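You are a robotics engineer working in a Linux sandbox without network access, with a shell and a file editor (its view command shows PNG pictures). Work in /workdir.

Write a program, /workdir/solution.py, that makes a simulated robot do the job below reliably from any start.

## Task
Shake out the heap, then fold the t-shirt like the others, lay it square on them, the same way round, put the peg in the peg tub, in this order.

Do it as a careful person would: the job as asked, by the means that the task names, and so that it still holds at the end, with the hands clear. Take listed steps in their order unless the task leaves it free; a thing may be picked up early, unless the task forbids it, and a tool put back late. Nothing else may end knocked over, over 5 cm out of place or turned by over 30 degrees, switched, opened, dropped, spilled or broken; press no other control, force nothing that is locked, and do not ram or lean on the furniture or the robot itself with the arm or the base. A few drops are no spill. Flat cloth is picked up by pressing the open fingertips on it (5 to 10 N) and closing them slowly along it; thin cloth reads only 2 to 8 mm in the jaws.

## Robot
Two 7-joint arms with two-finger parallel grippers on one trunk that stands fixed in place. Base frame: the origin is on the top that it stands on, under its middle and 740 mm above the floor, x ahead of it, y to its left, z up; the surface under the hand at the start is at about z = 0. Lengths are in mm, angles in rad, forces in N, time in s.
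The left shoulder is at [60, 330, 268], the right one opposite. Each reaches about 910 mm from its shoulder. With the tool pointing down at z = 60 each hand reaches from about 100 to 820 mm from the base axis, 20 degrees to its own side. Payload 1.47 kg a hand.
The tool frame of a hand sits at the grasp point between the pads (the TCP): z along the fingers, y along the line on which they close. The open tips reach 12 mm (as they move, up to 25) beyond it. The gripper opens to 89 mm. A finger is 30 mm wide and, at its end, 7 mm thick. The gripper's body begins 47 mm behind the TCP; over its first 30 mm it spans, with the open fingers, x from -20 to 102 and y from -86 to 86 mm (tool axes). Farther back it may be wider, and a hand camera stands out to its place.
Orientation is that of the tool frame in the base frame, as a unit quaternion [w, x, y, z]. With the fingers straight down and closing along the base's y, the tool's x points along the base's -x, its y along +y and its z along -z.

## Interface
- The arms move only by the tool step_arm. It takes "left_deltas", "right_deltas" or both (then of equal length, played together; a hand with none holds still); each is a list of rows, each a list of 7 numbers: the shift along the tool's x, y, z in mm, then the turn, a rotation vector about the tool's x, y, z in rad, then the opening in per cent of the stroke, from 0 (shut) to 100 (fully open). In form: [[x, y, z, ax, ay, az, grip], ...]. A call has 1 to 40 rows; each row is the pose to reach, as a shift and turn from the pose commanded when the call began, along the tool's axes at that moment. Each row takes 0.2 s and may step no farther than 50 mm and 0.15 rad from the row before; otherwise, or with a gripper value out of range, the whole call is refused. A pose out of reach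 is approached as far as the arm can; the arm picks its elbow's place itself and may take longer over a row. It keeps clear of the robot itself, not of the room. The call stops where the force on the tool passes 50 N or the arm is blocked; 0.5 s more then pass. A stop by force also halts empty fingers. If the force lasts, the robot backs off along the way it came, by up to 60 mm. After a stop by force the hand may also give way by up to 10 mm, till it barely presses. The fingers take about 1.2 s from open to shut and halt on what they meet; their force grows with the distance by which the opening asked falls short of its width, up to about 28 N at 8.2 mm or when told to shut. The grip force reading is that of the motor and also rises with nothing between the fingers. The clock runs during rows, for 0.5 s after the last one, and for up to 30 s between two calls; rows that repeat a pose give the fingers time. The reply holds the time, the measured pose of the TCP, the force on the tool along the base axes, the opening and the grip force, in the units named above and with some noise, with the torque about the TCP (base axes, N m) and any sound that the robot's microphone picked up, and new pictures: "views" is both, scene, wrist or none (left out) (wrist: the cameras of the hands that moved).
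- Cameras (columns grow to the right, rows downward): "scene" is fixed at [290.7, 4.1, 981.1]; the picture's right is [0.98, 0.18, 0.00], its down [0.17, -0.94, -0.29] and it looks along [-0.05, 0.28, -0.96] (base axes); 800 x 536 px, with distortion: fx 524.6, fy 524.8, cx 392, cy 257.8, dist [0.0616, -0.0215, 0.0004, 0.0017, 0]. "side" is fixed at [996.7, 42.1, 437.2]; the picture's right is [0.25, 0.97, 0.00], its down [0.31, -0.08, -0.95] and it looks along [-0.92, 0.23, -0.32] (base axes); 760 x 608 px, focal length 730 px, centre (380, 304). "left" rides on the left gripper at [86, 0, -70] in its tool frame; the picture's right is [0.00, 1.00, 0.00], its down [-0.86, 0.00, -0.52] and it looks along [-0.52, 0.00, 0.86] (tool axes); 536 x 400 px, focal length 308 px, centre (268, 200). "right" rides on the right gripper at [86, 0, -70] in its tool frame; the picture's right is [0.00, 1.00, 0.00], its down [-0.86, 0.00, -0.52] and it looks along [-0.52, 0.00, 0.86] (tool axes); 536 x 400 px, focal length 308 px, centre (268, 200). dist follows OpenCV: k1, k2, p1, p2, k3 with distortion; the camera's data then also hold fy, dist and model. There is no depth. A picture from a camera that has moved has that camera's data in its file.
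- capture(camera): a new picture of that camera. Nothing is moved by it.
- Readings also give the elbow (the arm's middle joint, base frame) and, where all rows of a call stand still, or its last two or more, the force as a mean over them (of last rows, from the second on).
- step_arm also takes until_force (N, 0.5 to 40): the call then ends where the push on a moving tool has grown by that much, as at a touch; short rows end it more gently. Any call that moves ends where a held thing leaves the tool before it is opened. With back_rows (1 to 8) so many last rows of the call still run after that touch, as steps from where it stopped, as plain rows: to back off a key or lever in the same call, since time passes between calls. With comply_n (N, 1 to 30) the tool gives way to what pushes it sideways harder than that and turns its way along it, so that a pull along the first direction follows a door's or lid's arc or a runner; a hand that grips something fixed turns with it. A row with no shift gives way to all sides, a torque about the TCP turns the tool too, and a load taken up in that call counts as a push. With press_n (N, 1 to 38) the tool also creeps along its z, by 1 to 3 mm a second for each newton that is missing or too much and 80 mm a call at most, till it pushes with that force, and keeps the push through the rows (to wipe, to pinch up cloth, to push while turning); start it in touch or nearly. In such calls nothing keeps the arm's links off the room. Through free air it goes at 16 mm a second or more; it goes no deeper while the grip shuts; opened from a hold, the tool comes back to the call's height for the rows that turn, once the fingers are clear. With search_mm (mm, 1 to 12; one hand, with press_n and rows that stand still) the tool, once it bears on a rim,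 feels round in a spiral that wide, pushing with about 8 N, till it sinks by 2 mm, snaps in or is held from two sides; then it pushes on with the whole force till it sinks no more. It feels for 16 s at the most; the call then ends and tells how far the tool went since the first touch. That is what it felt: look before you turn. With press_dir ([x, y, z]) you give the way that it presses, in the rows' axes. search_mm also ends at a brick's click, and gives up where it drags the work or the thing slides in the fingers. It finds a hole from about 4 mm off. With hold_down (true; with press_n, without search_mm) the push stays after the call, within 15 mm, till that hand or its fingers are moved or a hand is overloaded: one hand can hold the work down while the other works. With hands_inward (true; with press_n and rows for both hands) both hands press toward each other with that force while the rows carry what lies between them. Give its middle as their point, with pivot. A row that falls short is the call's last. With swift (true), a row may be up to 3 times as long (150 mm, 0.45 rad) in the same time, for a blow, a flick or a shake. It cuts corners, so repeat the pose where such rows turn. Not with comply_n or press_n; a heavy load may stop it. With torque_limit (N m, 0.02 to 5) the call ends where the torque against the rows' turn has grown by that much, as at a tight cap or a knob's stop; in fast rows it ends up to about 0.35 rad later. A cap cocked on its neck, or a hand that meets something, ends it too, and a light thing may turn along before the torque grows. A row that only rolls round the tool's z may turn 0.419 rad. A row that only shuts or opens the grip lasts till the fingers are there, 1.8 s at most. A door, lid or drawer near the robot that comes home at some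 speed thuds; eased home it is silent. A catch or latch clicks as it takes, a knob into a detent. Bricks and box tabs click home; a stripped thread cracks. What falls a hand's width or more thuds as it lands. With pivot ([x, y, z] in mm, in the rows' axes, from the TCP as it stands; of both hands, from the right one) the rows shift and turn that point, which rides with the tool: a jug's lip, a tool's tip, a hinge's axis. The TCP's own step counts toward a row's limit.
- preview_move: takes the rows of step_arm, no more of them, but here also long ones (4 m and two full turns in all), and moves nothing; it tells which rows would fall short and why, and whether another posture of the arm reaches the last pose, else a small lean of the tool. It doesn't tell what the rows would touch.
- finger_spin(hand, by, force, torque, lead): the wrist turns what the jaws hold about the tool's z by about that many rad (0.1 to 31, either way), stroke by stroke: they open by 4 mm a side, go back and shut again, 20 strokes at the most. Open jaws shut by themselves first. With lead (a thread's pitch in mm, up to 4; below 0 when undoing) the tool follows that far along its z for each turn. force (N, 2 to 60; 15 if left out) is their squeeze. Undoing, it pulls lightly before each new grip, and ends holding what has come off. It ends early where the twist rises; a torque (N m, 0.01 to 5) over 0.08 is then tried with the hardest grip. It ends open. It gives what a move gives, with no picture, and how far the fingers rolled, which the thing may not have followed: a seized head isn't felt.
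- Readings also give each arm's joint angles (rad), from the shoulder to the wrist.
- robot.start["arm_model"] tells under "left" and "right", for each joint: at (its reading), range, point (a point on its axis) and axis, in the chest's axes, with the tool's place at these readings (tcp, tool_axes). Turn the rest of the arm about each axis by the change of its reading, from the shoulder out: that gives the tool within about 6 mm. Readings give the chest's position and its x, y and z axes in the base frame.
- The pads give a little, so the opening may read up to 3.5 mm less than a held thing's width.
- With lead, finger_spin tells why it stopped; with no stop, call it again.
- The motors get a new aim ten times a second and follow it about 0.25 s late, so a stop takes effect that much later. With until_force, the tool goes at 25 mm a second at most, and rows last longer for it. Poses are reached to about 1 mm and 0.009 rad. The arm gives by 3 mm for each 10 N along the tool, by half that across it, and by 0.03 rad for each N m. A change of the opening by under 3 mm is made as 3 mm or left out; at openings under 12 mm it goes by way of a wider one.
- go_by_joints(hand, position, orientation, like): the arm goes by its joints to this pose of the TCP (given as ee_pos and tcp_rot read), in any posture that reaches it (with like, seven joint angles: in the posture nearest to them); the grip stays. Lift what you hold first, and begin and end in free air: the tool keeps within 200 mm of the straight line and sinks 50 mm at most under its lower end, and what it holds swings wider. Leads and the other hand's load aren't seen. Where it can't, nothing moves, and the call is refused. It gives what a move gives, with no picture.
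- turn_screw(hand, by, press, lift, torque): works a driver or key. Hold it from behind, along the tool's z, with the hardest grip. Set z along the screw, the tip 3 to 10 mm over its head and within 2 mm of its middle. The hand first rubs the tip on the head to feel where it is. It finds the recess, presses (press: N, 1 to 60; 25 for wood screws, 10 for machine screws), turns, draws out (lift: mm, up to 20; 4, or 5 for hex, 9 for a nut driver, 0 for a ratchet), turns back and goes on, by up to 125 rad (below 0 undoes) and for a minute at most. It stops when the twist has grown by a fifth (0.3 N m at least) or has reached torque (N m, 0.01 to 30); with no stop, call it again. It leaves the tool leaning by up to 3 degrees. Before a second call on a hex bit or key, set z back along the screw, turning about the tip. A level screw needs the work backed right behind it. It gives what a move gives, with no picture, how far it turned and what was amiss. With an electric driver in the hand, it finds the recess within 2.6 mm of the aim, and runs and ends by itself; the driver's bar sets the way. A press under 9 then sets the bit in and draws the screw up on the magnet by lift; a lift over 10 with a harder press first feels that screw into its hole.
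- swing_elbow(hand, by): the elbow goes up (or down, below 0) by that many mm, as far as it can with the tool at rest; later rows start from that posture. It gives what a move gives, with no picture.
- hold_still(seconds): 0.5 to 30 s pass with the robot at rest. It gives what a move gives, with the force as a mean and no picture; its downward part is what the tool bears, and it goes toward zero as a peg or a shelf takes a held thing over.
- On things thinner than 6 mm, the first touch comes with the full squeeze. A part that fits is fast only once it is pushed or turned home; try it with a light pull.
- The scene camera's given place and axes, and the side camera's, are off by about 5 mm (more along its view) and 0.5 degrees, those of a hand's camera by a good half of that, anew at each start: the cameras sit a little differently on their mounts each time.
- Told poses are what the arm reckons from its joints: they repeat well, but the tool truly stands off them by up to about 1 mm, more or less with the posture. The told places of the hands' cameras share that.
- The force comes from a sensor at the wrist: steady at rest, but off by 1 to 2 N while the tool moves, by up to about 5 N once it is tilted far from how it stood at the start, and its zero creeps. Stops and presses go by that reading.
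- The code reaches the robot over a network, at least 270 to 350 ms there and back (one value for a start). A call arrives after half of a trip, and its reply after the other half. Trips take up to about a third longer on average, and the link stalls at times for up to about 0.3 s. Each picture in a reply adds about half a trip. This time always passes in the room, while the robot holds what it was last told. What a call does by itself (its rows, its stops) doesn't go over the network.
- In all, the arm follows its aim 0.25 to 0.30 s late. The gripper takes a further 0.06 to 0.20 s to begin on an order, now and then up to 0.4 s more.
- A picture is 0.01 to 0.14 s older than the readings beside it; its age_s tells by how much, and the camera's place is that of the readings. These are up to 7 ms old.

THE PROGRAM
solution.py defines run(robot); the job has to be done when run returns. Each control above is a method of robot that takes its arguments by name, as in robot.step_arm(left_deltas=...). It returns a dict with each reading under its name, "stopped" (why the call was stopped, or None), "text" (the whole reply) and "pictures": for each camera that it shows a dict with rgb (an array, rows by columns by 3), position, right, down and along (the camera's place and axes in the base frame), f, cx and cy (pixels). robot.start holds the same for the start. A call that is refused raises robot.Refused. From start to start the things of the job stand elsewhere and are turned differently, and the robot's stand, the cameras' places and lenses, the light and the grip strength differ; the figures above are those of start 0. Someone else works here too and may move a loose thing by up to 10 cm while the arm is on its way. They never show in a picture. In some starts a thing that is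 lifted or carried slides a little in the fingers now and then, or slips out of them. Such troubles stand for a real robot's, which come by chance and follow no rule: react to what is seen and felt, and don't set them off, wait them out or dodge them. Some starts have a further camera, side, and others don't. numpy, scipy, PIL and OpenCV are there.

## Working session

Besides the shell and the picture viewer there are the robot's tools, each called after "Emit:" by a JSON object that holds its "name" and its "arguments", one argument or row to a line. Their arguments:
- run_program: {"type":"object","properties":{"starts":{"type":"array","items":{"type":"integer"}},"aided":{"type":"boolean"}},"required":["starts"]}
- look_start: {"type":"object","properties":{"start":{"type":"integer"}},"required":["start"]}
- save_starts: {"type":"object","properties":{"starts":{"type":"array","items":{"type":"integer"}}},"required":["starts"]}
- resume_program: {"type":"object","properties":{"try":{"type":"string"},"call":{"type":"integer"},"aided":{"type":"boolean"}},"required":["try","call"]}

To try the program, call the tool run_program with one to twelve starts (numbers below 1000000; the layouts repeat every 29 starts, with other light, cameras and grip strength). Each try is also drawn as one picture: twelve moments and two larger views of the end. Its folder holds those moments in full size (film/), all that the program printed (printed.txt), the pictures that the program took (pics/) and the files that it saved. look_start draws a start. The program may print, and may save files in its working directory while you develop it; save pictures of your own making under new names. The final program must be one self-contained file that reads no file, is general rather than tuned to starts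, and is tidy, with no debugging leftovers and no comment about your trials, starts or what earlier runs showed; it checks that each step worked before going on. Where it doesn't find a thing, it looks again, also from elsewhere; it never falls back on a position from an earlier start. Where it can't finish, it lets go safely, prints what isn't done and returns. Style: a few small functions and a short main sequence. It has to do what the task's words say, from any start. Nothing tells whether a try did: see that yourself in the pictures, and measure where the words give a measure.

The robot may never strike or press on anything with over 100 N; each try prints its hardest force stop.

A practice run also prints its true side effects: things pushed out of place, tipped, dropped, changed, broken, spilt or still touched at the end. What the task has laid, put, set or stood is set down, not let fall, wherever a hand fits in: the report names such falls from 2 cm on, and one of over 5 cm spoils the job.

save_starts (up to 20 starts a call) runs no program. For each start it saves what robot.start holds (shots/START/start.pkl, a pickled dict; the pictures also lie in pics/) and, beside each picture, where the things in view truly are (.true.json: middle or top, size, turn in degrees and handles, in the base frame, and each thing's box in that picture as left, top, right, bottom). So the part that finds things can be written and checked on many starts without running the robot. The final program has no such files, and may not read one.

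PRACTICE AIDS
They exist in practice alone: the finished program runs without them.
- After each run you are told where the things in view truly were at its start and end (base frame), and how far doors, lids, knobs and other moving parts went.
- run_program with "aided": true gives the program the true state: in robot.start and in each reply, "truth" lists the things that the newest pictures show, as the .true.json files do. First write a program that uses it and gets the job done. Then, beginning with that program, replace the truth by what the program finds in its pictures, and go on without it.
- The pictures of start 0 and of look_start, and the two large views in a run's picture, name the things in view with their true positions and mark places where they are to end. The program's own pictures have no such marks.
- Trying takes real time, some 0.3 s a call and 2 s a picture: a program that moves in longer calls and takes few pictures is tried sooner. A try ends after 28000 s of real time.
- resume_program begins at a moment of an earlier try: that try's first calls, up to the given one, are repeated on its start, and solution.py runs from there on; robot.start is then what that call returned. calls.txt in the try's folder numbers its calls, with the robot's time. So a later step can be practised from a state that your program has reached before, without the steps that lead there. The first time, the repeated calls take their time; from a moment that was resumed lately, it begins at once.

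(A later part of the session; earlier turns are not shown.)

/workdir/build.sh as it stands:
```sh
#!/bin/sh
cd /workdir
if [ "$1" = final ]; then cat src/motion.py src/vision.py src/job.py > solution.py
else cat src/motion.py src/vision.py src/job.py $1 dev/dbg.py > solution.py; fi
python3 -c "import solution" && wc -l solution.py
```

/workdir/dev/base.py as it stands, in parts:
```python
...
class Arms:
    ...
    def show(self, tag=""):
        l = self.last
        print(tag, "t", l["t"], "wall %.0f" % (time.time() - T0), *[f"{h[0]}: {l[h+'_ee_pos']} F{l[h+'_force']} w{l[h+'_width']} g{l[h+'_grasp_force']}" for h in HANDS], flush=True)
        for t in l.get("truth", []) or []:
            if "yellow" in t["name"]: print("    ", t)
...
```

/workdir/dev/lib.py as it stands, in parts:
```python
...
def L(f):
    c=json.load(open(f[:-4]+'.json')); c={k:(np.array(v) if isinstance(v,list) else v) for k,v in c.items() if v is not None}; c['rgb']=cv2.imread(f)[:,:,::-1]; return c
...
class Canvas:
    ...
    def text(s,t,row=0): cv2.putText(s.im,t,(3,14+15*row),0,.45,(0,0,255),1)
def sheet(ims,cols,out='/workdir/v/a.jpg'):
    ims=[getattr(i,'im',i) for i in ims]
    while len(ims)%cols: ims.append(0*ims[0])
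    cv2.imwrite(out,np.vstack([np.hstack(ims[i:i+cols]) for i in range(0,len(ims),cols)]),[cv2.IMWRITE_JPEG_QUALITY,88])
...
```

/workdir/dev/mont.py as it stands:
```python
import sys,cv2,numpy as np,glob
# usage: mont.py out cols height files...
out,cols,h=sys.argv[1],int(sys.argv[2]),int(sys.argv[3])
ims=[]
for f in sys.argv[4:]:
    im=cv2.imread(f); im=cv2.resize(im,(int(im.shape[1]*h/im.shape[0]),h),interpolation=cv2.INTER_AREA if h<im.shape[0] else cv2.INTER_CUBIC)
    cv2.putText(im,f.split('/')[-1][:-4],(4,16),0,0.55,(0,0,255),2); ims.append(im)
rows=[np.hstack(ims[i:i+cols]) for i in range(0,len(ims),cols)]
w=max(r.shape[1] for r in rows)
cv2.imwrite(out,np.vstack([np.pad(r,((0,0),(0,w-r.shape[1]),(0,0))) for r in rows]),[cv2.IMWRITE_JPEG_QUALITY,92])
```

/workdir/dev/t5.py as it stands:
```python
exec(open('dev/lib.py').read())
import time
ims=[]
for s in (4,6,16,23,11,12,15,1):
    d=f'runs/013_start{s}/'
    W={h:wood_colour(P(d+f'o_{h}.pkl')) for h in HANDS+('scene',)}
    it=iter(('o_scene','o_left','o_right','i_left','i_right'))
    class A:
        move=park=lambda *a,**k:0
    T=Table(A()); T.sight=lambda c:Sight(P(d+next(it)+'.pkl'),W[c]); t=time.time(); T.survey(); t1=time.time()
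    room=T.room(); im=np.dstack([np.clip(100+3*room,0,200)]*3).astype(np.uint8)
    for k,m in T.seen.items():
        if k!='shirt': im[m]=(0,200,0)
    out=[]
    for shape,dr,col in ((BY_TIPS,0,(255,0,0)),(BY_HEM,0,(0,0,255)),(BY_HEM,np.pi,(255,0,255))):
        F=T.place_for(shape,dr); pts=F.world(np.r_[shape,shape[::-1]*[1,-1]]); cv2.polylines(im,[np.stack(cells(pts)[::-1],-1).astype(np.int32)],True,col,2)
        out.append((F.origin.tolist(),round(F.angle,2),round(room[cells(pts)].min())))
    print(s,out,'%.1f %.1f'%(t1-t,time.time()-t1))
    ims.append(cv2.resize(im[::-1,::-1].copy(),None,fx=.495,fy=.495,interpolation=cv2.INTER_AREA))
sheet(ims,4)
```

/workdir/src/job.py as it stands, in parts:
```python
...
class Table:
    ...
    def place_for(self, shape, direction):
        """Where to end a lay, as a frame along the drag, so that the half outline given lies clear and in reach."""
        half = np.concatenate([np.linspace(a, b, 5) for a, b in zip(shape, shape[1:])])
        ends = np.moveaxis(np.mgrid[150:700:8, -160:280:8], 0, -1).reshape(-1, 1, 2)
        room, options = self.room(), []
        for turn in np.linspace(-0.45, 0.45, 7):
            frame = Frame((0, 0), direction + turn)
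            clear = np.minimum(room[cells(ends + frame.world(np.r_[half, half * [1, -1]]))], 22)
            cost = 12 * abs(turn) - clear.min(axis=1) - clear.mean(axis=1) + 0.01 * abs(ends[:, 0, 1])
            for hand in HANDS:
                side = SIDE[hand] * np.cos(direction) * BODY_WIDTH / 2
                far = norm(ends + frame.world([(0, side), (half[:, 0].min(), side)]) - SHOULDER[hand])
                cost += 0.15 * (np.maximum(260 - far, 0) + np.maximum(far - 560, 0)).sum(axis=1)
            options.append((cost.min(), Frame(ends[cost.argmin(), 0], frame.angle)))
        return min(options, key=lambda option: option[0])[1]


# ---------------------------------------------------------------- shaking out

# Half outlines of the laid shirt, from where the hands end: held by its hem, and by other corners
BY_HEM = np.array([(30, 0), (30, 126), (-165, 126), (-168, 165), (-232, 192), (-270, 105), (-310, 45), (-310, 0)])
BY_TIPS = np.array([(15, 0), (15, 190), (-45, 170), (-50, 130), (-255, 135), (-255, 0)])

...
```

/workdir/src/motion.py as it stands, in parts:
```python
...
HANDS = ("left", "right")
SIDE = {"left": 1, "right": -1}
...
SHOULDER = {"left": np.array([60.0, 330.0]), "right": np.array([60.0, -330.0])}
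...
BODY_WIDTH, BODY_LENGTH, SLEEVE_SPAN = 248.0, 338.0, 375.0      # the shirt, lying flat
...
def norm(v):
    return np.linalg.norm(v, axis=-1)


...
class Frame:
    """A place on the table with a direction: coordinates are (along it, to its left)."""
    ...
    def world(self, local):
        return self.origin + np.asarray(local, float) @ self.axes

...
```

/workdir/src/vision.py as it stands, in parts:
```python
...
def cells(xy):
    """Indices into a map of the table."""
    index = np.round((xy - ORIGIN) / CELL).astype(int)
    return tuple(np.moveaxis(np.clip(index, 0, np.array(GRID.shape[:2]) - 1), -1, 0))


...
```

View /workdir/v/a.jpg

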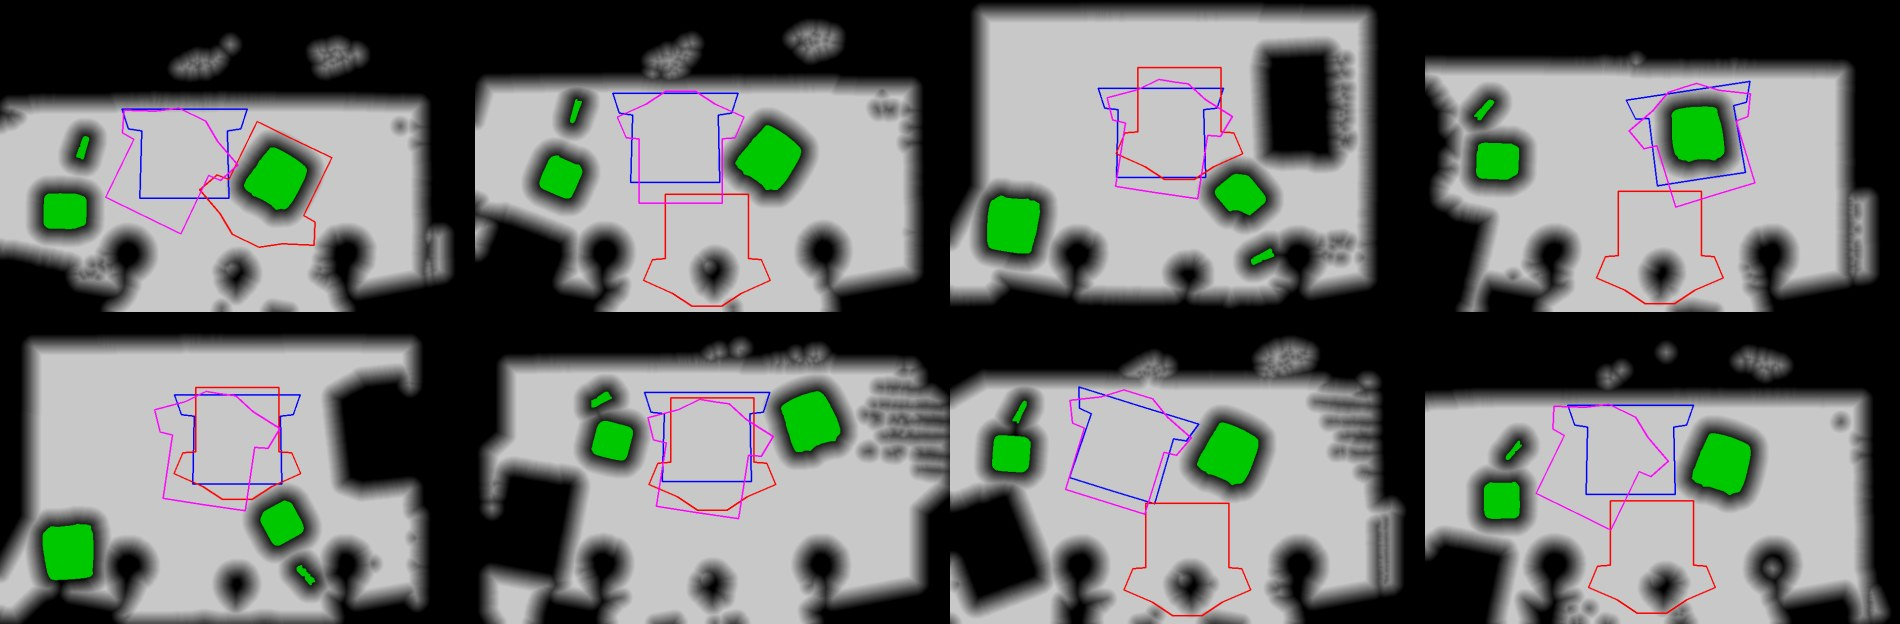

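```bash
cd /workdir && python3 - <<'E'
s=open('/workdir/src/job.py').read()
a=s.index('        half = np.concatenate'); b=s.index('# ---------------------------------------------------------------- shaking')
s=s[:a]+'''        half = np.concatenate([np.linspace(a, b, 5) for a, b in zip(shape, shape[1:])])
        covered = np.concatenate([half * [1, k] for k in np.linspace(-1, 1, 7)])
        ends = np.moveaxis(np.mgrid[160:700:8, -160:280:8], 0, -1).reshape(-1, 1, 2)
        room, options = self.room(), []
        for turn in np.linspace(-0.45, 0.45, 7):
            frame = Frame((0, 0), direction + turn)
            clear = np.minimum(room[cells(ends + frame.world(covered))], 20)
            cost = 12 * abs(turn) - clear.min(axis=1) - 4 * clear.mean(axis=1) + 0.03 * abs(ends[:, 0, 1])
            for hand in HANDS:
                side = SIDE[hand] * np.cos(direction) * BODY_WIDTH / 2
                places = ends + frame.world([(0, side), (half[:, 0].min(), side)])
                far = norm(places - SHOULDER[hand])
                cost += (0.08 * np.maximum(260 - far, 0) + 0.15 * np.maximum(far - 560, 0)
                         + 0.5 * np.maximum(150 - places[..., 0], 0)).sum(axis=1)
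            options.append((cost.min(), Frame(ends[cost.argmin(), 0], frame.angle)))
        return min(options, key=lambda option: option[0])[1]


'''+s[b:]
open('/workdir/src/job.py','w').write(s)
E
python3 dev/t5.py; ./build.sh
```

```text
4 [([480.0, 160.0], np.float64(-0.0), 21), ([464.0, 208.0], np.float64(-0.0), 20), ([184.0, 152.0], np.float64(3.14), 21)] 2.2 1.2
6 [([520.0, 112.0], np.float64(-0.0), 34), ([504.0, 112.0], np.float64(-0.15), 22), ([232.0, 104.0], np.float64(3.14), 22)] 2.3 1.3
16 [([552.0, 64.0], np.float64(-0.0), 20), ([592.0, 16.0], np.float64(-0.0), 28), ([272.0, 88.0], np.float64(2.99), 30)] 2.7 1.2
23 [([472.0, 200.0], np.float64(-0.3), 20), ([536.0, 136.0], np.float64(-0.3), 22), ([208.0, 264.0], np.float64(2.84), 21)] 2.1 1.2
11 [([552.0, 0.0], np.float64(-0.0), 21), ([560.0, 0.0], np.float64(-0.0), 23), ([272.0, 88.0], np.float64(2.99), 21)] 2.2 1.3
12 [([560.0, 16.0], np.float64(-0.0), 27), ([536.0, 0.0], np.float64(-0.0), 64), ([200.0, 0.0], np.float64(3.14), 20)] 2.2 1.2
15 [([528.0, 144.0], np.float64(-0.3), 22), ([528.0, 104.0], np.float64(-0.3), 22), ([280.0, 232.0], np.float64(2.84), 21)] 2.1 1.2
1 [([528.0, 88.0], np.float64(-0.0), 21), ([496.0, 96.0], np.float64(-0.15), 21), ([224.0, 104.0], np.float64(3.14), 23)] 2.4 1.3
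714 solution.py
```

View /workdir/v/a.jpg

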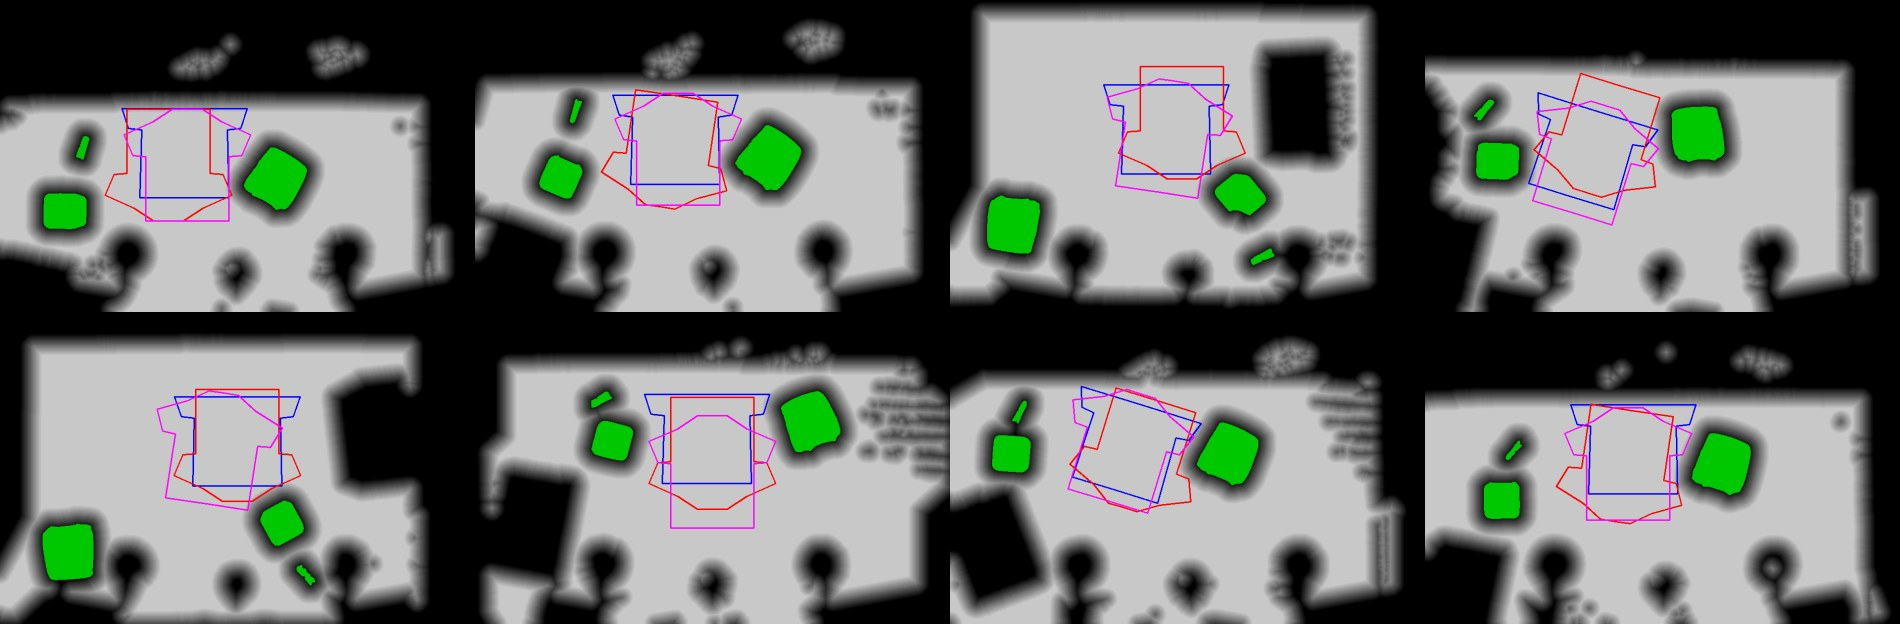

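```bash
cd /workdir && python3 - <<'E'
s=open('/workdir/src/job.py').read()
s=s.replace("0.08 * np.maximum(260 - far, 0) +","0.0008 * np.maximum(280 - far, 0) ** 2 +")
s=s.replace("BY_HEM = np.array([(30, 0), (30, 126),","BY_HEM = np.array([(18, 0), (18, 126),").replace("BY_TIPS = np.array([(15, 0), (15, 190),","BY_TIPS = np.array([(5, 0), (5, 190),")
open('/workdir/src/job.py','w').write(s)
E
python3 dev/t5.py | sed 's/np.float64//g'; ./build.sh
```

```text
4 [([488.0, 160.0], (-0.0), 22), ([472.0, 216.0], (-0.0), 24), ([184.0, 152.0], (3.14), 21)] 2.3 1.3
6 [([520.0, 80.0], (-0.15), 22), ([496.0, 64.0], (-0.3), 21), ([232.0, 104.0], (3.14), 22)] 2.2 1.4
16 [([552.0, 64.0], (-0.0), 20), ([592.0, 16.0], (-0.0), 28), ([264.0, 88.0], (2.99), 26)] 2.6 1.3
23 [([472.0, 200.0], (-0.3), 21), ([544.0, 128.0], (-0.3), 27), ([208.0, 264.0], (2.84), 21)] 2.6 1.4
11 [([552.0, 0.0], (-0.0), 21), ([560.0, 0.0], (-0.0), 23), ([272.0, 88.0], (2.99), 23)] 2.7 1.5
12 [([568.0, 16.0], (-0.0), 25), ([560.0, 0.0], (-0.0), 58), ([200.0, 0.0], (3.14), 20)] 2.3 1.2
15 [([528.0, 144.0], (-0.3), 20), ([528.0, 88.0], (-0.45), 21), ([280.0, 232.0], (2.84), 21)] 2.0 1.3
1 [([536.0, 88.0], (-0.0), 22), ([488.0, 40.0], (-0.3), 20), ([232.0, 96.0], (3.14), 20)] 2.3 1.3
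714 solution.py
```

Emit:
{"name": "run_program", "arguments": {
  "starts": [0,6,4,15],
  "aided": true
}}

```text
start 0: the program ran to its end; ended at 268 s after 98 calls; force stops 0; side effects: none; picture: runs/014_start0/film.png
truly, at the start (base frame, mm): yellow t-shirt middle [342.0, 98.0, 32.0], its own corners (two of the hem, then the upper outer ends) [[287.0, 62.0, 2.0], [326.0, 77.0, 2.0], [421.0, 48.0, 4.0], [306.0, 190.0, 1.0]], the middle of its top edge [422.0, 143.0, 9.0], 25% lying open; peg middle [388.0, 448.0, 8.0], turned -173.0 degrees; peg tub top [217.0, 509.0, 4.0], turned 90.0 degrees; folded teal t-shirt middle [354.0, -163.0, 30.0], turned 96.0 degrees; folded pink t-shirt middle [344.0, -171.0, 10.0], turned 94.0 degrees; peg tub middle [217.0, 509.0, 25.0], turned 90.0 degrees
truly, at the end (base frame, mm): yellow t-shirt middle [372.0, -154.0, 55.0], its own corners (two of the hem, then the upper outer ends) [[315.0, -190.0, 42.0], [318.0, -99.0, 52.0], [376.0, -137.0, 45.0], [324.0, -186.0, 55.0]], the middle of its top edge [277.0, -149.0, 49.0], 31% lying open; peg middle [427.0, 494.0, 8.0], turned -175.0 degrees; peg tub top [217.0, 509.0, 4.0], turned 90.0 degrees; folded teal t-shirt middle [354.0, -163.0, 30.0], turned 96.0 degrees; folded pink t-shirt middle [344.0, -171.0, 10.0], turned 94.0 degrees; peg tub middle [217.0, 509.0, 25.0], turned 90.0 degrees

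start 6: the program ran to its end; ended at 520 s after 185 calls; force stops 0; side effects: none; picture: runs/014_start6/film.png
truly, at the start (base frame, mm): yellow t-shirt middle [328.0, 122.0, 32.0], its own corners (two of the hem, then the upper outer ends) [[383.0, 158.0, 2.0], [344.0, 143.0, 2.0], [249.0, 171.0, 4.0], [364.0, 30.0, 1.0]], the middle of its top edge [248.0, 77.0, 9.0], 25% lying open; peg middle [480.0, 417.0, 8.0], turned -108.0 degrees; peg tub top [285.0, 461.0, 4.0], turned 66.0 degrees; peg tub middle [285.0, 461.0, 25.0], turned 66.0 degrees; folded teal t-shirt middle [333.0, -168.0, 30.0], turned 54.0 degrees; folded pink t-shirt middle [325.0, -170.0, 10.0], turned 52.0 degrees
truly, at the end (base frame, mm): yellow t-shirt middle [341.0, -181.0, 54.0], its own corners (two of the hem, then the upper outer ends) [[325.0, -156.0, 41.0], [365.0, -82.0, 40.0], [335.0, -192.0, 63.0], [219.0, -208.0, 9.0]], the middle of its top edge [271.0, -151.0, 51.0], 30% lying open; peg middle [283.0, 462.0, 12.0], turned -113.0 degrees; peg tub top [285.0, 461.0, 4.0], turned 66.0 degrees; peg tub middle [285.0, 461.0, 25.0], turned 66.0 degrees; folded teal t-shirt middle [333.0, -168.0, 30.0], turned 54.0 degrees; folded pink t-shirt middle [325.0, -170.0, 10.0], turned 52.0 degrees
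again: the shirt slipped out of a hand

start 4: the program ran to its end; ended at 339 s after 142 calls; force stops 0; side effects: none; picture: runs/014_start4/film.png
truly, at the start (base frame, mm): yellow t-shirt middle [292.0, 148.0, 32.0], its own corners (two of the hem, then the upper outer ends) [[237.0, 112.0, 2.0], [276.0, 127.0, 2.0], [371.0, 98.0, 4.0], [256.0, 240.0, 1.0]], the middle of its top edge [372.0, 193.0, 9.0], 25% lying open; peg middle [384.0, 469.0, 8.0], turned 72.0 degrees; peg tub top [189.0, 532.0, 4.0], turned 90.0 degrees; folded teal t-shirt middle [283.0, -124.0, 30.0], turned 59.0 degrees; folded pink t-shirt middle [275.0, -123.0, 10.0], turned 57.0 degrees; peg tub middle [189.0, 532.0, 25.0], turned 90.0 degrees
truly, at the end (base frame, mm): yellow t-shirt middle [293.0, 148.0, 31.0], its own corners (two of the hem, then the upper outer ends) [[237.0, 112.0, 2.0], [276.0, 127.0, 2.0], [371.0, 98.0, 5.0], [256.0, 240.0, 1.0]], the middle of its top edge [372.0, 193.0, 9.0], 25% lying open; peg middle [384.0, 469.0, 8.0], turned 72.0 degrees; folded teal t-shirt middle [283.0, -124.0, 30.0], turned 59.0 degrees; folded pink t-shirt middle [275.0, -123.0, 10.0], turned 57.0 degrees; peg tub middle [189.0, 532.0, 25.0], turned 90.0 degrees
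again: a pose is out of reach
again: a pose is out of reach
again: a pose is out of reach
again: a pose is out of reach
again: a pose is out of reach
again: a pose is out of reach
again: a pose is out of reach
again: a pose is out of reach
again: a pose is out of reach
CRASH  mask = shake_out(arms, table)
                 ~~~~~~~~~^^^^^^^^^^^^^
  File "solution.py", line 693, in g
    try: r = f(*a, **k)
             ~^^^^^^^^^
  File "solution.py", line 559, in shake_out
    raise Trouble("the shirt would not lie flat")
<run_path>.Trouble: the shirt would not lie flat

start 15: the program ran to its end; ended at 320 s after 113 calls; force stops 0; side effects: none; picture: runs/014_start15/film.png
truly, at the start (base frame, mm): yellow t-shirt middle [378.0, 172.0, 32.0], its own corners (two of the hem, then the upper outer ends) [[433.0, 208.0, 2.0], [394.0, 193.0, 2.0], [299.0, 221.0, 4.0], [414.0, 80.0, 1.0]], the middle of its top edge [298.0, 127.0, 9.0], 25% lying open; peg middle [521.0, 507.0, 8.0], turned 63.0 degrees; peg tub top [395.0, 536.0, 4.0], turned 175.0 degrees; peg tub middle [395.0, 536.0, 25.0], turned 175.0 degrees; folded teal t-shirt middle [388.0, -134.0, 30.0], turned 66.0 degrees; folded pink t-shirt middle [380.0, -131.0, 10.0], turned 63.0 degrees; washing basket middle [132.0, 583.0, 38.0], turned 21.0 degrees
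truly, at the end (base frame, mm): yellow t-shirt middle [404.0, -145.0, 52.0], its own corners (two of the hem, then the upper outer ends) [[320.0, -232.0, 2.0], [369.0, -52.0, 45.0], [315.0, -61.0, 31.0], [417.0, -156.0, 46.0]], the middle of its top edge [358.0, -109.0, 42.0], 32% lying open; peg middle [396.0, 536.0, 12.0], turned 86.0 degrees; peg tub top [395.0, 536.0, 4.0], turned 175.0 degrees; peg tub middle [395.0, 536.0, 25.0], turned 175.0 degrees; folded teal t-shirt middle [388.0, -134.0, 30.0], turned 66.0 degrees; folded pink t-shirt middle [380.0, -131.0, 10.0], turned 63.0 degrees
```

```bash
cd /workdir && cat > dev/show.py <<'E'
# show.py run_start... : montage of the wrist pictures (without survey / offset views), one row per try
exec(open('/workdir/dev/lib.py').read())
N=int(os.environ.get('N',9)); H=int(os.environ.get('H',210)); rows=[]
for r in sys.argv[1:]:
    d=f'/workdir/runs/{r}/'; lines=open(d+'log.txt').read().split('\n'); keep=[]; skip=False; n=0
    fs=[f for f in sorted(glob.glob(d+'pics/*.png')) if not os.path.basename(f).startswith('000')]
    caps=[]
    for l in lines:
        if l.startswith('>> choose_tips'): skip=True
        if l.startswith(('<< choose_tips','!! choose_tips')): skip=False
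        if ' capture ' in l: caps.append((l.split()[0],skip))
    fs=[(f,c[0]) for f,c in list(zip(fs,caps))[5:] if not c[1] and 'side' not in f]
    ims=[]
    for f,n in fs:
        p=L(f)
        if 'position' not in p: continue
        o,a=p['position'],p['along']; c=o[:2]; half=.42*o[2]
        C=Canvas(p,c,half,2*half/H-1e-6,10); C.text(f"{r.split('start')[1]}:{os.path.basename(f)[:5]} c{n}"); ims.append(C.im[:H,:H])
    a,b=map(lambda v:int(v) if v else None,os.environ.get('R',':').split(':')); ims=ims[a:b]
    while len(ims)%N: ims.append(0*ims[0])
    rows+=ims
sheet(rows,N)
E
python3 dev/show.py 014_start0 014_start6 014_start15; grep -m1 -B3 -A2 "out of reach" runs/014_start4/log.txt | cut -c1-420; grep -E "^(>>|==|!!)" runs/014_start6/log.txt | cut -c1-110; ls runs/014_start0/pics | head -30 | tr '\n' ' '
```

```text
<< choose_tips ([351.6, 99.9],[227.9, 205.2])
>> spread (,,([351.6, 99.9],[227.9, 205.2]),[[5, 0], [5, 190], [-45, 170], [-50, 130], [-255, 135], [-255, 0]],0.00)
== place_for F(488,160,-0)
23 step 56.4 l[240, 209, 276] F[-0.1, -0.2, 0.1] w35.5 e[-116, 209, 475] r[352, 100, 275] F[0.1, 0.1, 0.0] w35.2 e[116, -254, 550] ['left hand out of reach, approached as far as the arm can: row 22 (row 22: the arm would meet the other arm; short by 11.0 mm and 0.052 rad)'] [[237, 112, 2], [276, 127, 2], [371, 98, 4], [256, 240, 1]] open 0.25 top 109.0
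!! spread a pose is out of reach
>> let_go (,)
>> shake_out (,)
== find_hem None
>> choose_tips (,mask22594,[[0.0, 0.0]])
>> spread (,,([373.6, 32.6],[266.8, 164.9]),[[5, 0], [5, 190], [-45, 170], [-50, 130], [-255, 135], [-255, 0]]
== place_for F(520,80,-9)
!! spread the shirt slipped out of a hand
>> let_go (,)
== place_for F(520,80,-9)
== find_hem [[518.1, 176.3], [309.2, 209.6]]
== body_frame F(438,209,241)
== front_is_up True
== is_flat False
>> spread (,,[[511.6, 167.2], [312.6, 198.9]],[[18, 0], [18, 126], [-165, 126], [-168, 165], [-232, 192], [-27
== place_for F(232,104,180)
== find_hem None
>> choose_tips (,mask59339,[[232.0, 264.0], [232.0, -56.0]])
>> spread (,,([354.1, -27.8],[232.8, 269.5]),[[5, 0], [5, 190], [-45, 170], [-50, 130], [-255, 135], [-255, 0]
== place_for F(520,80,-9)
== find_hem [[572.5, 257.3], [404.1, 130.4]]
== body_frame F(518,255,-107)
== front_is_up False
== is_flat False
>> spread (,,[[574.5, 246.4], [414.1, 125.5]],[[18, 0], [18, 126], [-165, 126], [-168, 165], [-232, 192], [-27
== place_for F(232,104,180)
== find_hem None
>> choose_tips (,mask71010,[[232.0, 240.9], [232.0, -32.9]])
>> spread (,,([223.6, -21.1],[555.5, 145.7]),[[5, 0], [5, 190], [-45, 170], [-50, 130], [-255, 135], [-255, 0]
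== place_for F(520,80,-9)
== find_hem [[285.2, 214.1], [254.0, -32.5]]
== body_frame F(267,94,-5)
== front_is_up True
== is_flat False
>> spread (,,[[294.5, 207.9], [264.6, -28.8]],[[18, 0], [18, 126], [-165, 126], [-168, 165], [-232, 192], [-27
== place_for F(496,64,-17)
== find_hem [[498.3, -63.8], [562.1, 169.2]]
== body_frame F(535,60,164)
== front_is_up True
== is_flat True
>> spread (,,[[489.9, -56.3], [551.1, 167.0]],[[18, 0], [18, 126], [-165, 126], [-168, 165], [-232, 192], [-27
== place_for F(232,104,180)
== find_hem [[215.3, 228.2], [203.0, -28.1]]
== body_frame F(209,102,-2)
== front_is_up False
== is_flat True
>> fold_shirt (,,F(209,102,-2),mask95101,163)
>> fold (,[461.3, 272.1],[456.4, 93.3],60,36,0.50)
>> fold (,[407.4, -35.8],[409.8, 53.9],60,36,0.50)
== body_frame F(209,73,10)
>> fold (,[224.4, 75.6],[525.4, 128.5],130,45,0.50)
== rectangle (F(465,106,1),[174.1, 171.7])
== rectangle (F(336,-170,-35),[158.5, 148.2])
== folded_shirt (F(336,-170,-35),[158.5, 148.2],0.99)
>> stack (,F(465,106,-179),174.07,F(336,-170,-35))
>> put_peg (,)
== rectangle (F(287,461,-24),[108.7, 109.1])
000_left.json 000_left.png 000_right.json 000_right.png 000_scene.json 000_scene.png 000_side.json 000_side.png 003_scene.json 003_scene.png 004_left.json 004_left.png 005_right.json 005_right.png 009_left.json 009_left.png 013_right.json 013_right.png 017_left.json 017_left.png 020_left.json 020_left.png 022_left.json 022_left.png 025_left.json 025_left.png 027_left.json 027_left.png 046_left.json 046_left.png 
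```

View /workdir/v/a.jpg

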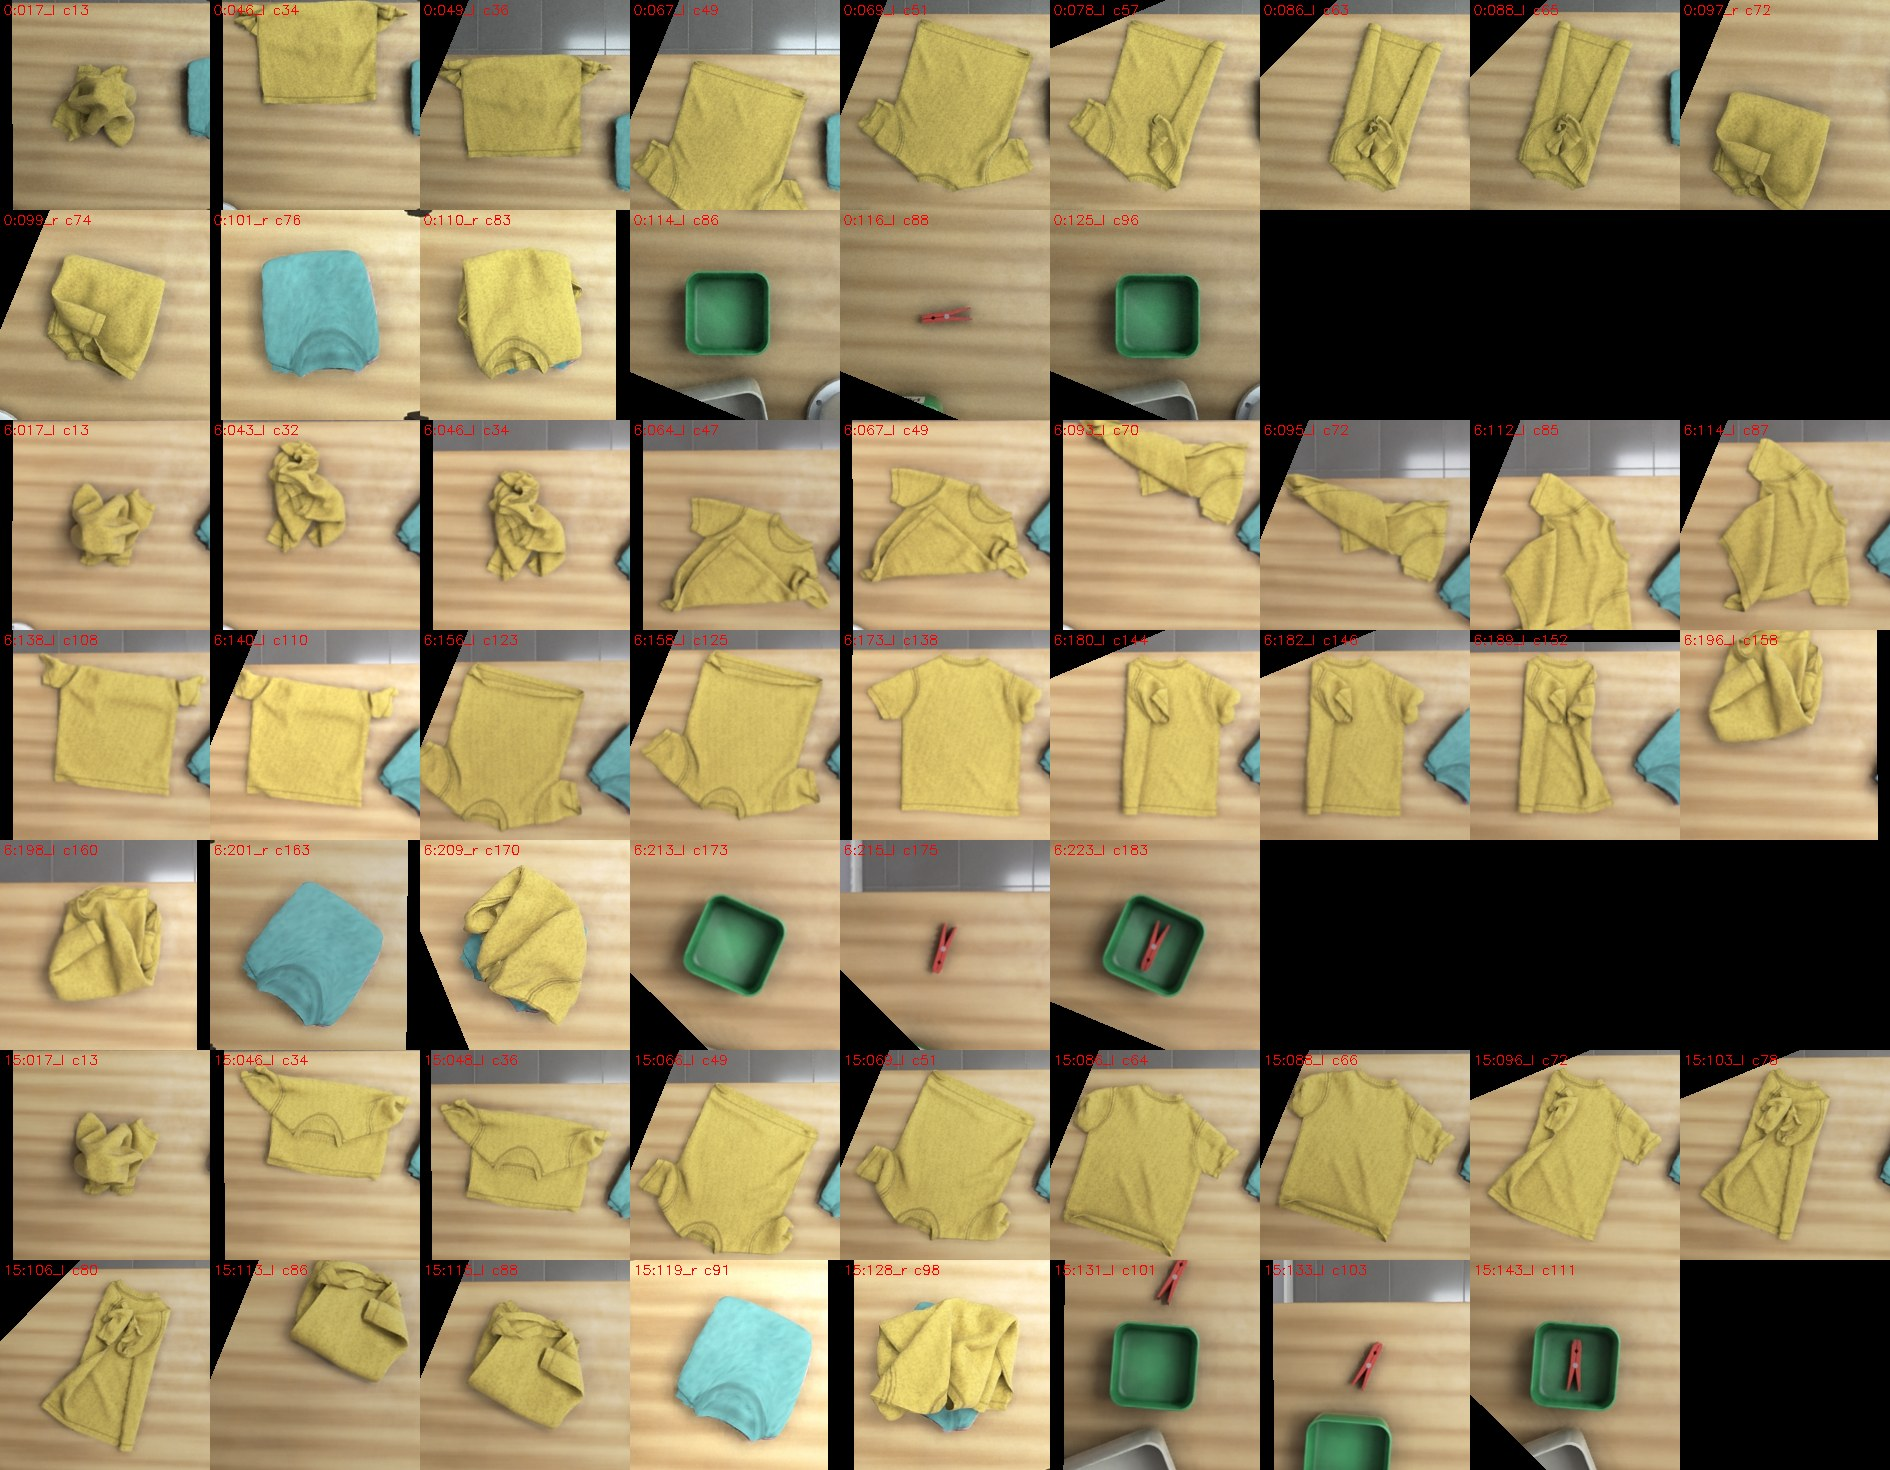

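```bash
cd /workdir
awk '/>> spread/{c++} c==1' runs/014_start6/log.txt | head -12 | cut -c1-330; awk '/>> spread/{c++} c>=1' runs/014_start0/log.txt | grep -v capture | sed -n '3,13p;17,29p' | cut -c1-260; awk '/>> put_peg/{c++} c==1' runs/014_start0/log.txt | cut -c1-200 | tail -14; python3 dev/mont.py v/a.jpg 4 330 runs/014_start0/pics/{069,086,099,110}_*.png runs/014_start0/pics/*side.png runs/014_start15/pics/{069,088}_*.png
```

```text
>> spread (,,([373.6, 32.6],[266.8, 164.9]),[[5, 0], [5, 190], [-45, 170], [-50, 130], [-255, 135], [-255, 0]],0.00)
== place_for F(520,80,-9)
22 step 45.1 l[268, 164, 276] F[0.1, -0.3, 0.3] w35.5 e[-127, 256, 488] r[375, 32, 277] F[-0.3, 0.1, 0.0] w35.2 e[98, -289, 560]  [[383, 158, 2], [344, 143, 2], [249, 171, 4], [364, 30, 1]] open 0.25 top 109.0
23 step 48.6 l[266, 165, 31] F[0.3, -0.2, 1.2] w35.5 e[-9, 271, 551] r[374, 34, 31] F[0.0, 0.0, 0.0] w35.2 e[197, -247, 519]  [[384, 158, 2], [345, 145, 1], [248, 174, 2], [364, 30, 1]] open 0.25 top 71.0
24 step 56.7 l[268, 164, 29] F[-1.1, 0.2, 9.5] w4.4 e[-2, 270, 553] r[376, 36, 27] F[-0.5, 0.2, 6.9] w4.8 e[201, -245, 516]  [[384, 158, 2], [345, 145, 1], [256, 180, 4], [374, 38, 0]] open 0.23 top 68.0
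25 step 60.0 l[410, 176, 399] F[0.0, -0.4, -0.2] w4.1 e[14, 297, 560] r[383, 19, 398] F[-0.1, 0.1, -0.3] w4.4 e[103, -288, 560]  [[362, 19, 132], [388, 88, 169], [411, 196, 374], [383, 24, 370]] open 0.17 top 389.0
26 step 66.2 l[426, 297, 402] F[0.2, -0.2, -0.3] w4.1 e[10, 302, 560] r[366, -100, 402] F[-0.1, 0.0, -0.1] w0.0 e[14, -324, 562] ["stopped in row 27 (left hand): the force on the tool changed by as much as was asked; the commanded pose now lies on the row's line, as far along as the tool got"] [[414, 484, 113], [454, 419, 221], 
!! spread the shirt slipped out of a hand
>> let_go (,)
27 step 69.3 r[367, -100, 541] F[0.0, -0.1, 0.0] w26.9 e[86, -304, 563]  [[401, 317, 36], [445, 351, 175], [428, 316, 377], [403, 237, 26]] open 0.12 top 391.0
== place_for F(520,80,-9)
28 step 73.2 l[490, 161, 49] F[0.1, -0.4, 0.2] w4.1 e[199, 328, 531]  [[304, 208, 2], [448, 167, 2], [491, 180, 25], [310, 115, 1]] open 0.29 top 63.0
22 step 45.7 l[276, 158, 274] F[-0.5, -0.2, -0.1] w35.5 e[-133, 207, 458] r[406, 52, 275] F[-0.1, -0.3, 0.2] w35.5 e[142, -281, 550]  [[287, 62, 2], [326, 77, 2], [421, 48, 4], [306, 190, 1]] open 0.25 top 109.0
23 step 49.4 l[274, 159, 32] F[-0.2, 0.2, 0.1] w35.5 e[-11, 253, 547] r[406, 55, 31] F[0.2, 0.1, 0.6] w35.5 e[232, -249, 497]  [[287, 62, 2], [327, 77, 2], [423, 48, 2], [305, 190, 1]] open 0.25 top 109.0
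24 step 53.6 l[277, 158, 27] F[0.7, 1.6, 8.5] w4.7 e[-1, 253, 549] r[408, 56, 28] F[0.7, 0.4, 6.4] w3.9 e[233, -248, 496]  [[287, 62, 2], [327, 77, 2], [417, 49, 10], [293, 182, 1]] open 0.23 top 108.0
25 step 56.9 l[413, 176, 399] F[-0.1, 0.0, -0.2] w4.3 e[12, 285, 558] r[411, 18, 398] F[0.1, -0.1, -0.4] w3.9 e[128, -283, 554]  [[447, 179, 174], [425, 105, 190], [411, 6, 378], [405, 182, 344]] open 0.18 top 396.0
26 step 62.5 l[411, 283, 402] F[-0.4, -2.0, 0.1] w4.3 e[-2, 286, 556] r[411, -89, 401] F[-0.2, 1.8, 0.0] w3.9 e[56, -308, 565] ["stopped in row 24 (left hand): the force on the tool changed by as much as was asked; the commanded pose now lies on the row's line
27 step 63.6 l[411, 270, 401] F[0.0, -0.2, -0.1] w4.3 e[-2, 286, 556] r[412, -79, 401] F[-0.1, 0.1, -0.1] w3.9 e[63, -306, 565]  [[407, 222, 177], [416, -12, 180], [412, -91, 381], [395, 274, 346]] open 0.16 top 398.0
28 step 67.0 l[412, 270, 401] F[0.0, -0.4, 0.1] w4.3 e[-2, 287, 556] r[413, -79, 402] F[-0.1, 0.1, -0.2] w3.9 e[63, -306, 565]  [[375, 222, 179], [379, -13, 181], [413, -90, 382], [395, 273, 347]] open 0.23 top 398.0
29 step 68.4 l[411, 278, 402] F[0.0, -1.4, -0.1] w4.3 e[-3, 287, 556] r[411, -86, 402] F[0.1, 0.8, 0.0] w3.9 e[58, -307, 565]  [[406, 218, 182], [411, -13, 188], [411, -97, 382], [395, 280, 348]] open 0.14 top 399.0
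30 step 73.9 l[538, 257, 41] F[-0.4, 0.2, 0.0] w4.3 e[214, 350, 522] r[536, -66, 39] F[0.2, 0.1, 0.0] w3.9 e[247, -278, 494]  [[340, 228, 9], [347, -15, 12], [536, -77, 19], [519, 264, 24]] open 0.61 top 38.0
31 step 77.1 l[537, 256, 181] F[0.1, 0.0, -0.1] w26.5 e[140, 332, 555] r[536, -66, 180] F[0.0, -0.3, 0.0] w26.9 e[192, -289, 532]  [[340, 228, 9], [347, -15, 12], [535, -81, 18], [517, 271, 21]] open 0.63 top 36.0
<< spread [[536.0, 256.0], [536.0, -64.0]]
== find_hem [[338.2, 229.2], [345.6, -14.8]]
== body_frame F(338,107,2)
== front_is_up True
== is_flat False
>> spread (,,[[348.3, 224.5], [355.4, -9.5]],[[18, 0], [18, 126], [-165, 126], [-168, 165], [-232, 192], [-270, 105], [-310, 45], [-310, 0]],0.00)
== place_for F(488,80,-17)
37 step 91.3 l[349, 224, 274] F[0.0, -0.2, 0.1] w35.5 e[-77, 271, 526] r[355, -10, 274] F[0.0, 0.1, 0.1] w35.1 e[39, -294, 563]  [[340, 228, 9], [347, -15, 12], [535, -81, 18], [517, 271, 21]] open 0.63 top 36.0
38 step 94.6 l[348, 226, 31] F[-0.2, 0.0, 0.4] w35.5 e[77, 297, 563] r[356, -8, 32] F[0.4, 0.0, 0.2] w35.1 e[188, -279, 532]  [[339, 230, 2], [347, -16, 12], [535, -81, 18], [517, 271, 21]] open 0.63 top 36.0
39 step 102.5 l[351, 225, 27] F[-0.1, 0.6, 8.2] w4.7 e[86, 301, 563] r[358, -7, 27] F[1.8, 0.1, 7.0] w4.7 e[192, -278, 530]  [[350, 230, 3], [357, -12, 10], [529, -82, 18], [516, 273, 20]] open 0.62 top 38.0
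40 step 105.8 l[380, 232, 454] F[-0.2, 0.0, -0.1] w3.9 e[-9, 293, 555] r[314, 19, 454] F[0.5, 0.0, 0.0] w3.5 e[68, -291, 563]  [[380, 237, 430], [312, 14, 437], [271, -1, 168], [399, 265, 171]] open 0.16 top 446.0
41 step 107.8 l[386, 250, 454] F[-0.6, -1.6, -0.1] w3.9 e[-5, 295, 556] r[308, -1, 454] F[0.8, 1.9, 0.1] w3.5 e[42, -294, 563] ["stopped in row 6 (left hand): the force on the tool changed by as much as was asked; the commanded pose now lies on the row's line,
42 step 108.9 l[380, 240, 458] F[0.0, 0.0, -0.2] w3.9 e[-10, 293, 555] r[310, 10, 457] F[0.2, 0.3, -0.1] w3.5 e[53, -293, 563]  [[381, 245, 433], [307, 5, 441], [270, -14, 172], [386, 268, 171]] open 0.15 top 450.0
43 step 112.8 l[381, 240, 458] F[-0.2, -0.4, -0.2] w3.9 e[-10, 294, 555] r[310, 10, 457] F[0.3, 0.0, -0.6] w3.5 e[47, -288, 562]  [[381, 245, 434], [308, 5, 441], [278, -17, 170], [372, 270, 171]] open 0.15 top 450.0
== rectangle (F(217,509,-0),[106.6, 106.6])
87 step 243.6 l[443, 427, 267] F[-0.5, -0.1, 0.1] w88.9 e[100, 327, 563]  [[315, -190, 42], [318, -99, 52], [376, -137, 45], [324, -186, 55]] open 0.31 top 78.0
88 capture {'camera': 'left'}
89 step 247.5 l[387, 451, 57] F[0.0, 0.1, 0.3] w48.8 e[96, 336, 563]  [[315, -190, 42], [318, -99, 52], [376, -137, 45], [324, -186, 55]] open 0.31 top 78.0
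90 step 249.6 l[387, 452, 37] F[0.1, -0.1, -0.3] w48.8 e[112, 351, 560] ["stopped in row 4 (left hand): the force on the tool changed by as much as was asked; the commanded pose now lies on the row's 
91 step 251.9 l[387, 452, 38] F[-0.1, -0.1, -0.2] w0.0 e[112, 351, 560]  [[315, -190, 42], [318, -99, 52], [376, -137, 45], [324, -186, 55]] open 0.31 top 78.0
92 step 254.4 l[216, 509, 92] F[-0.1, -0.6, 0.2] w0.0 e[-21, 232, 537]  [[315, -190, 42], [318, -99, 52], [376, -137, 45], [324, -186, 55]] open 0.31 top 78.0
93 step 257.7 l[217, 510, 31] F[-0.2, 0.1, 0.3] w0.0 e[34, 296, 563]  [[315, -190, 42], [318, -99, 52], [376, -137, 45], [324, -186, 55]] open 0.31 top 78.0
94 step 261.0 l[218, 510, 171] F[-0.3, 0.1, -0.1] w33.9 e[-37, 214, 524]  [[315, -190, 42], [318, -99, 52], [376, -137, 45], [324, -186, 55]] open 0.31 top 78.0
95 step 264.3 l[272, 488, 266] F[-0.1, 0.3, 0.2] w88.9 e[23, 179, 522]  [[315, -190, 42], [318, -99, 52], [376, -137, 45], [324, -186, 55]] open 0.31 top 78.0
96 capture {'camera': 'left'}
<< put_peg None
97 step 267.8 l[410, 380, 314] F[0.0, -0.1, 0.3] w88.9 e[7, 245, 548]  [[315, -190, 42], [318, -99, 52], [376, -137, 45], [324, -186, 55]] open 0.31 top 78.0
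98 capture {'camera': 'side'}
```

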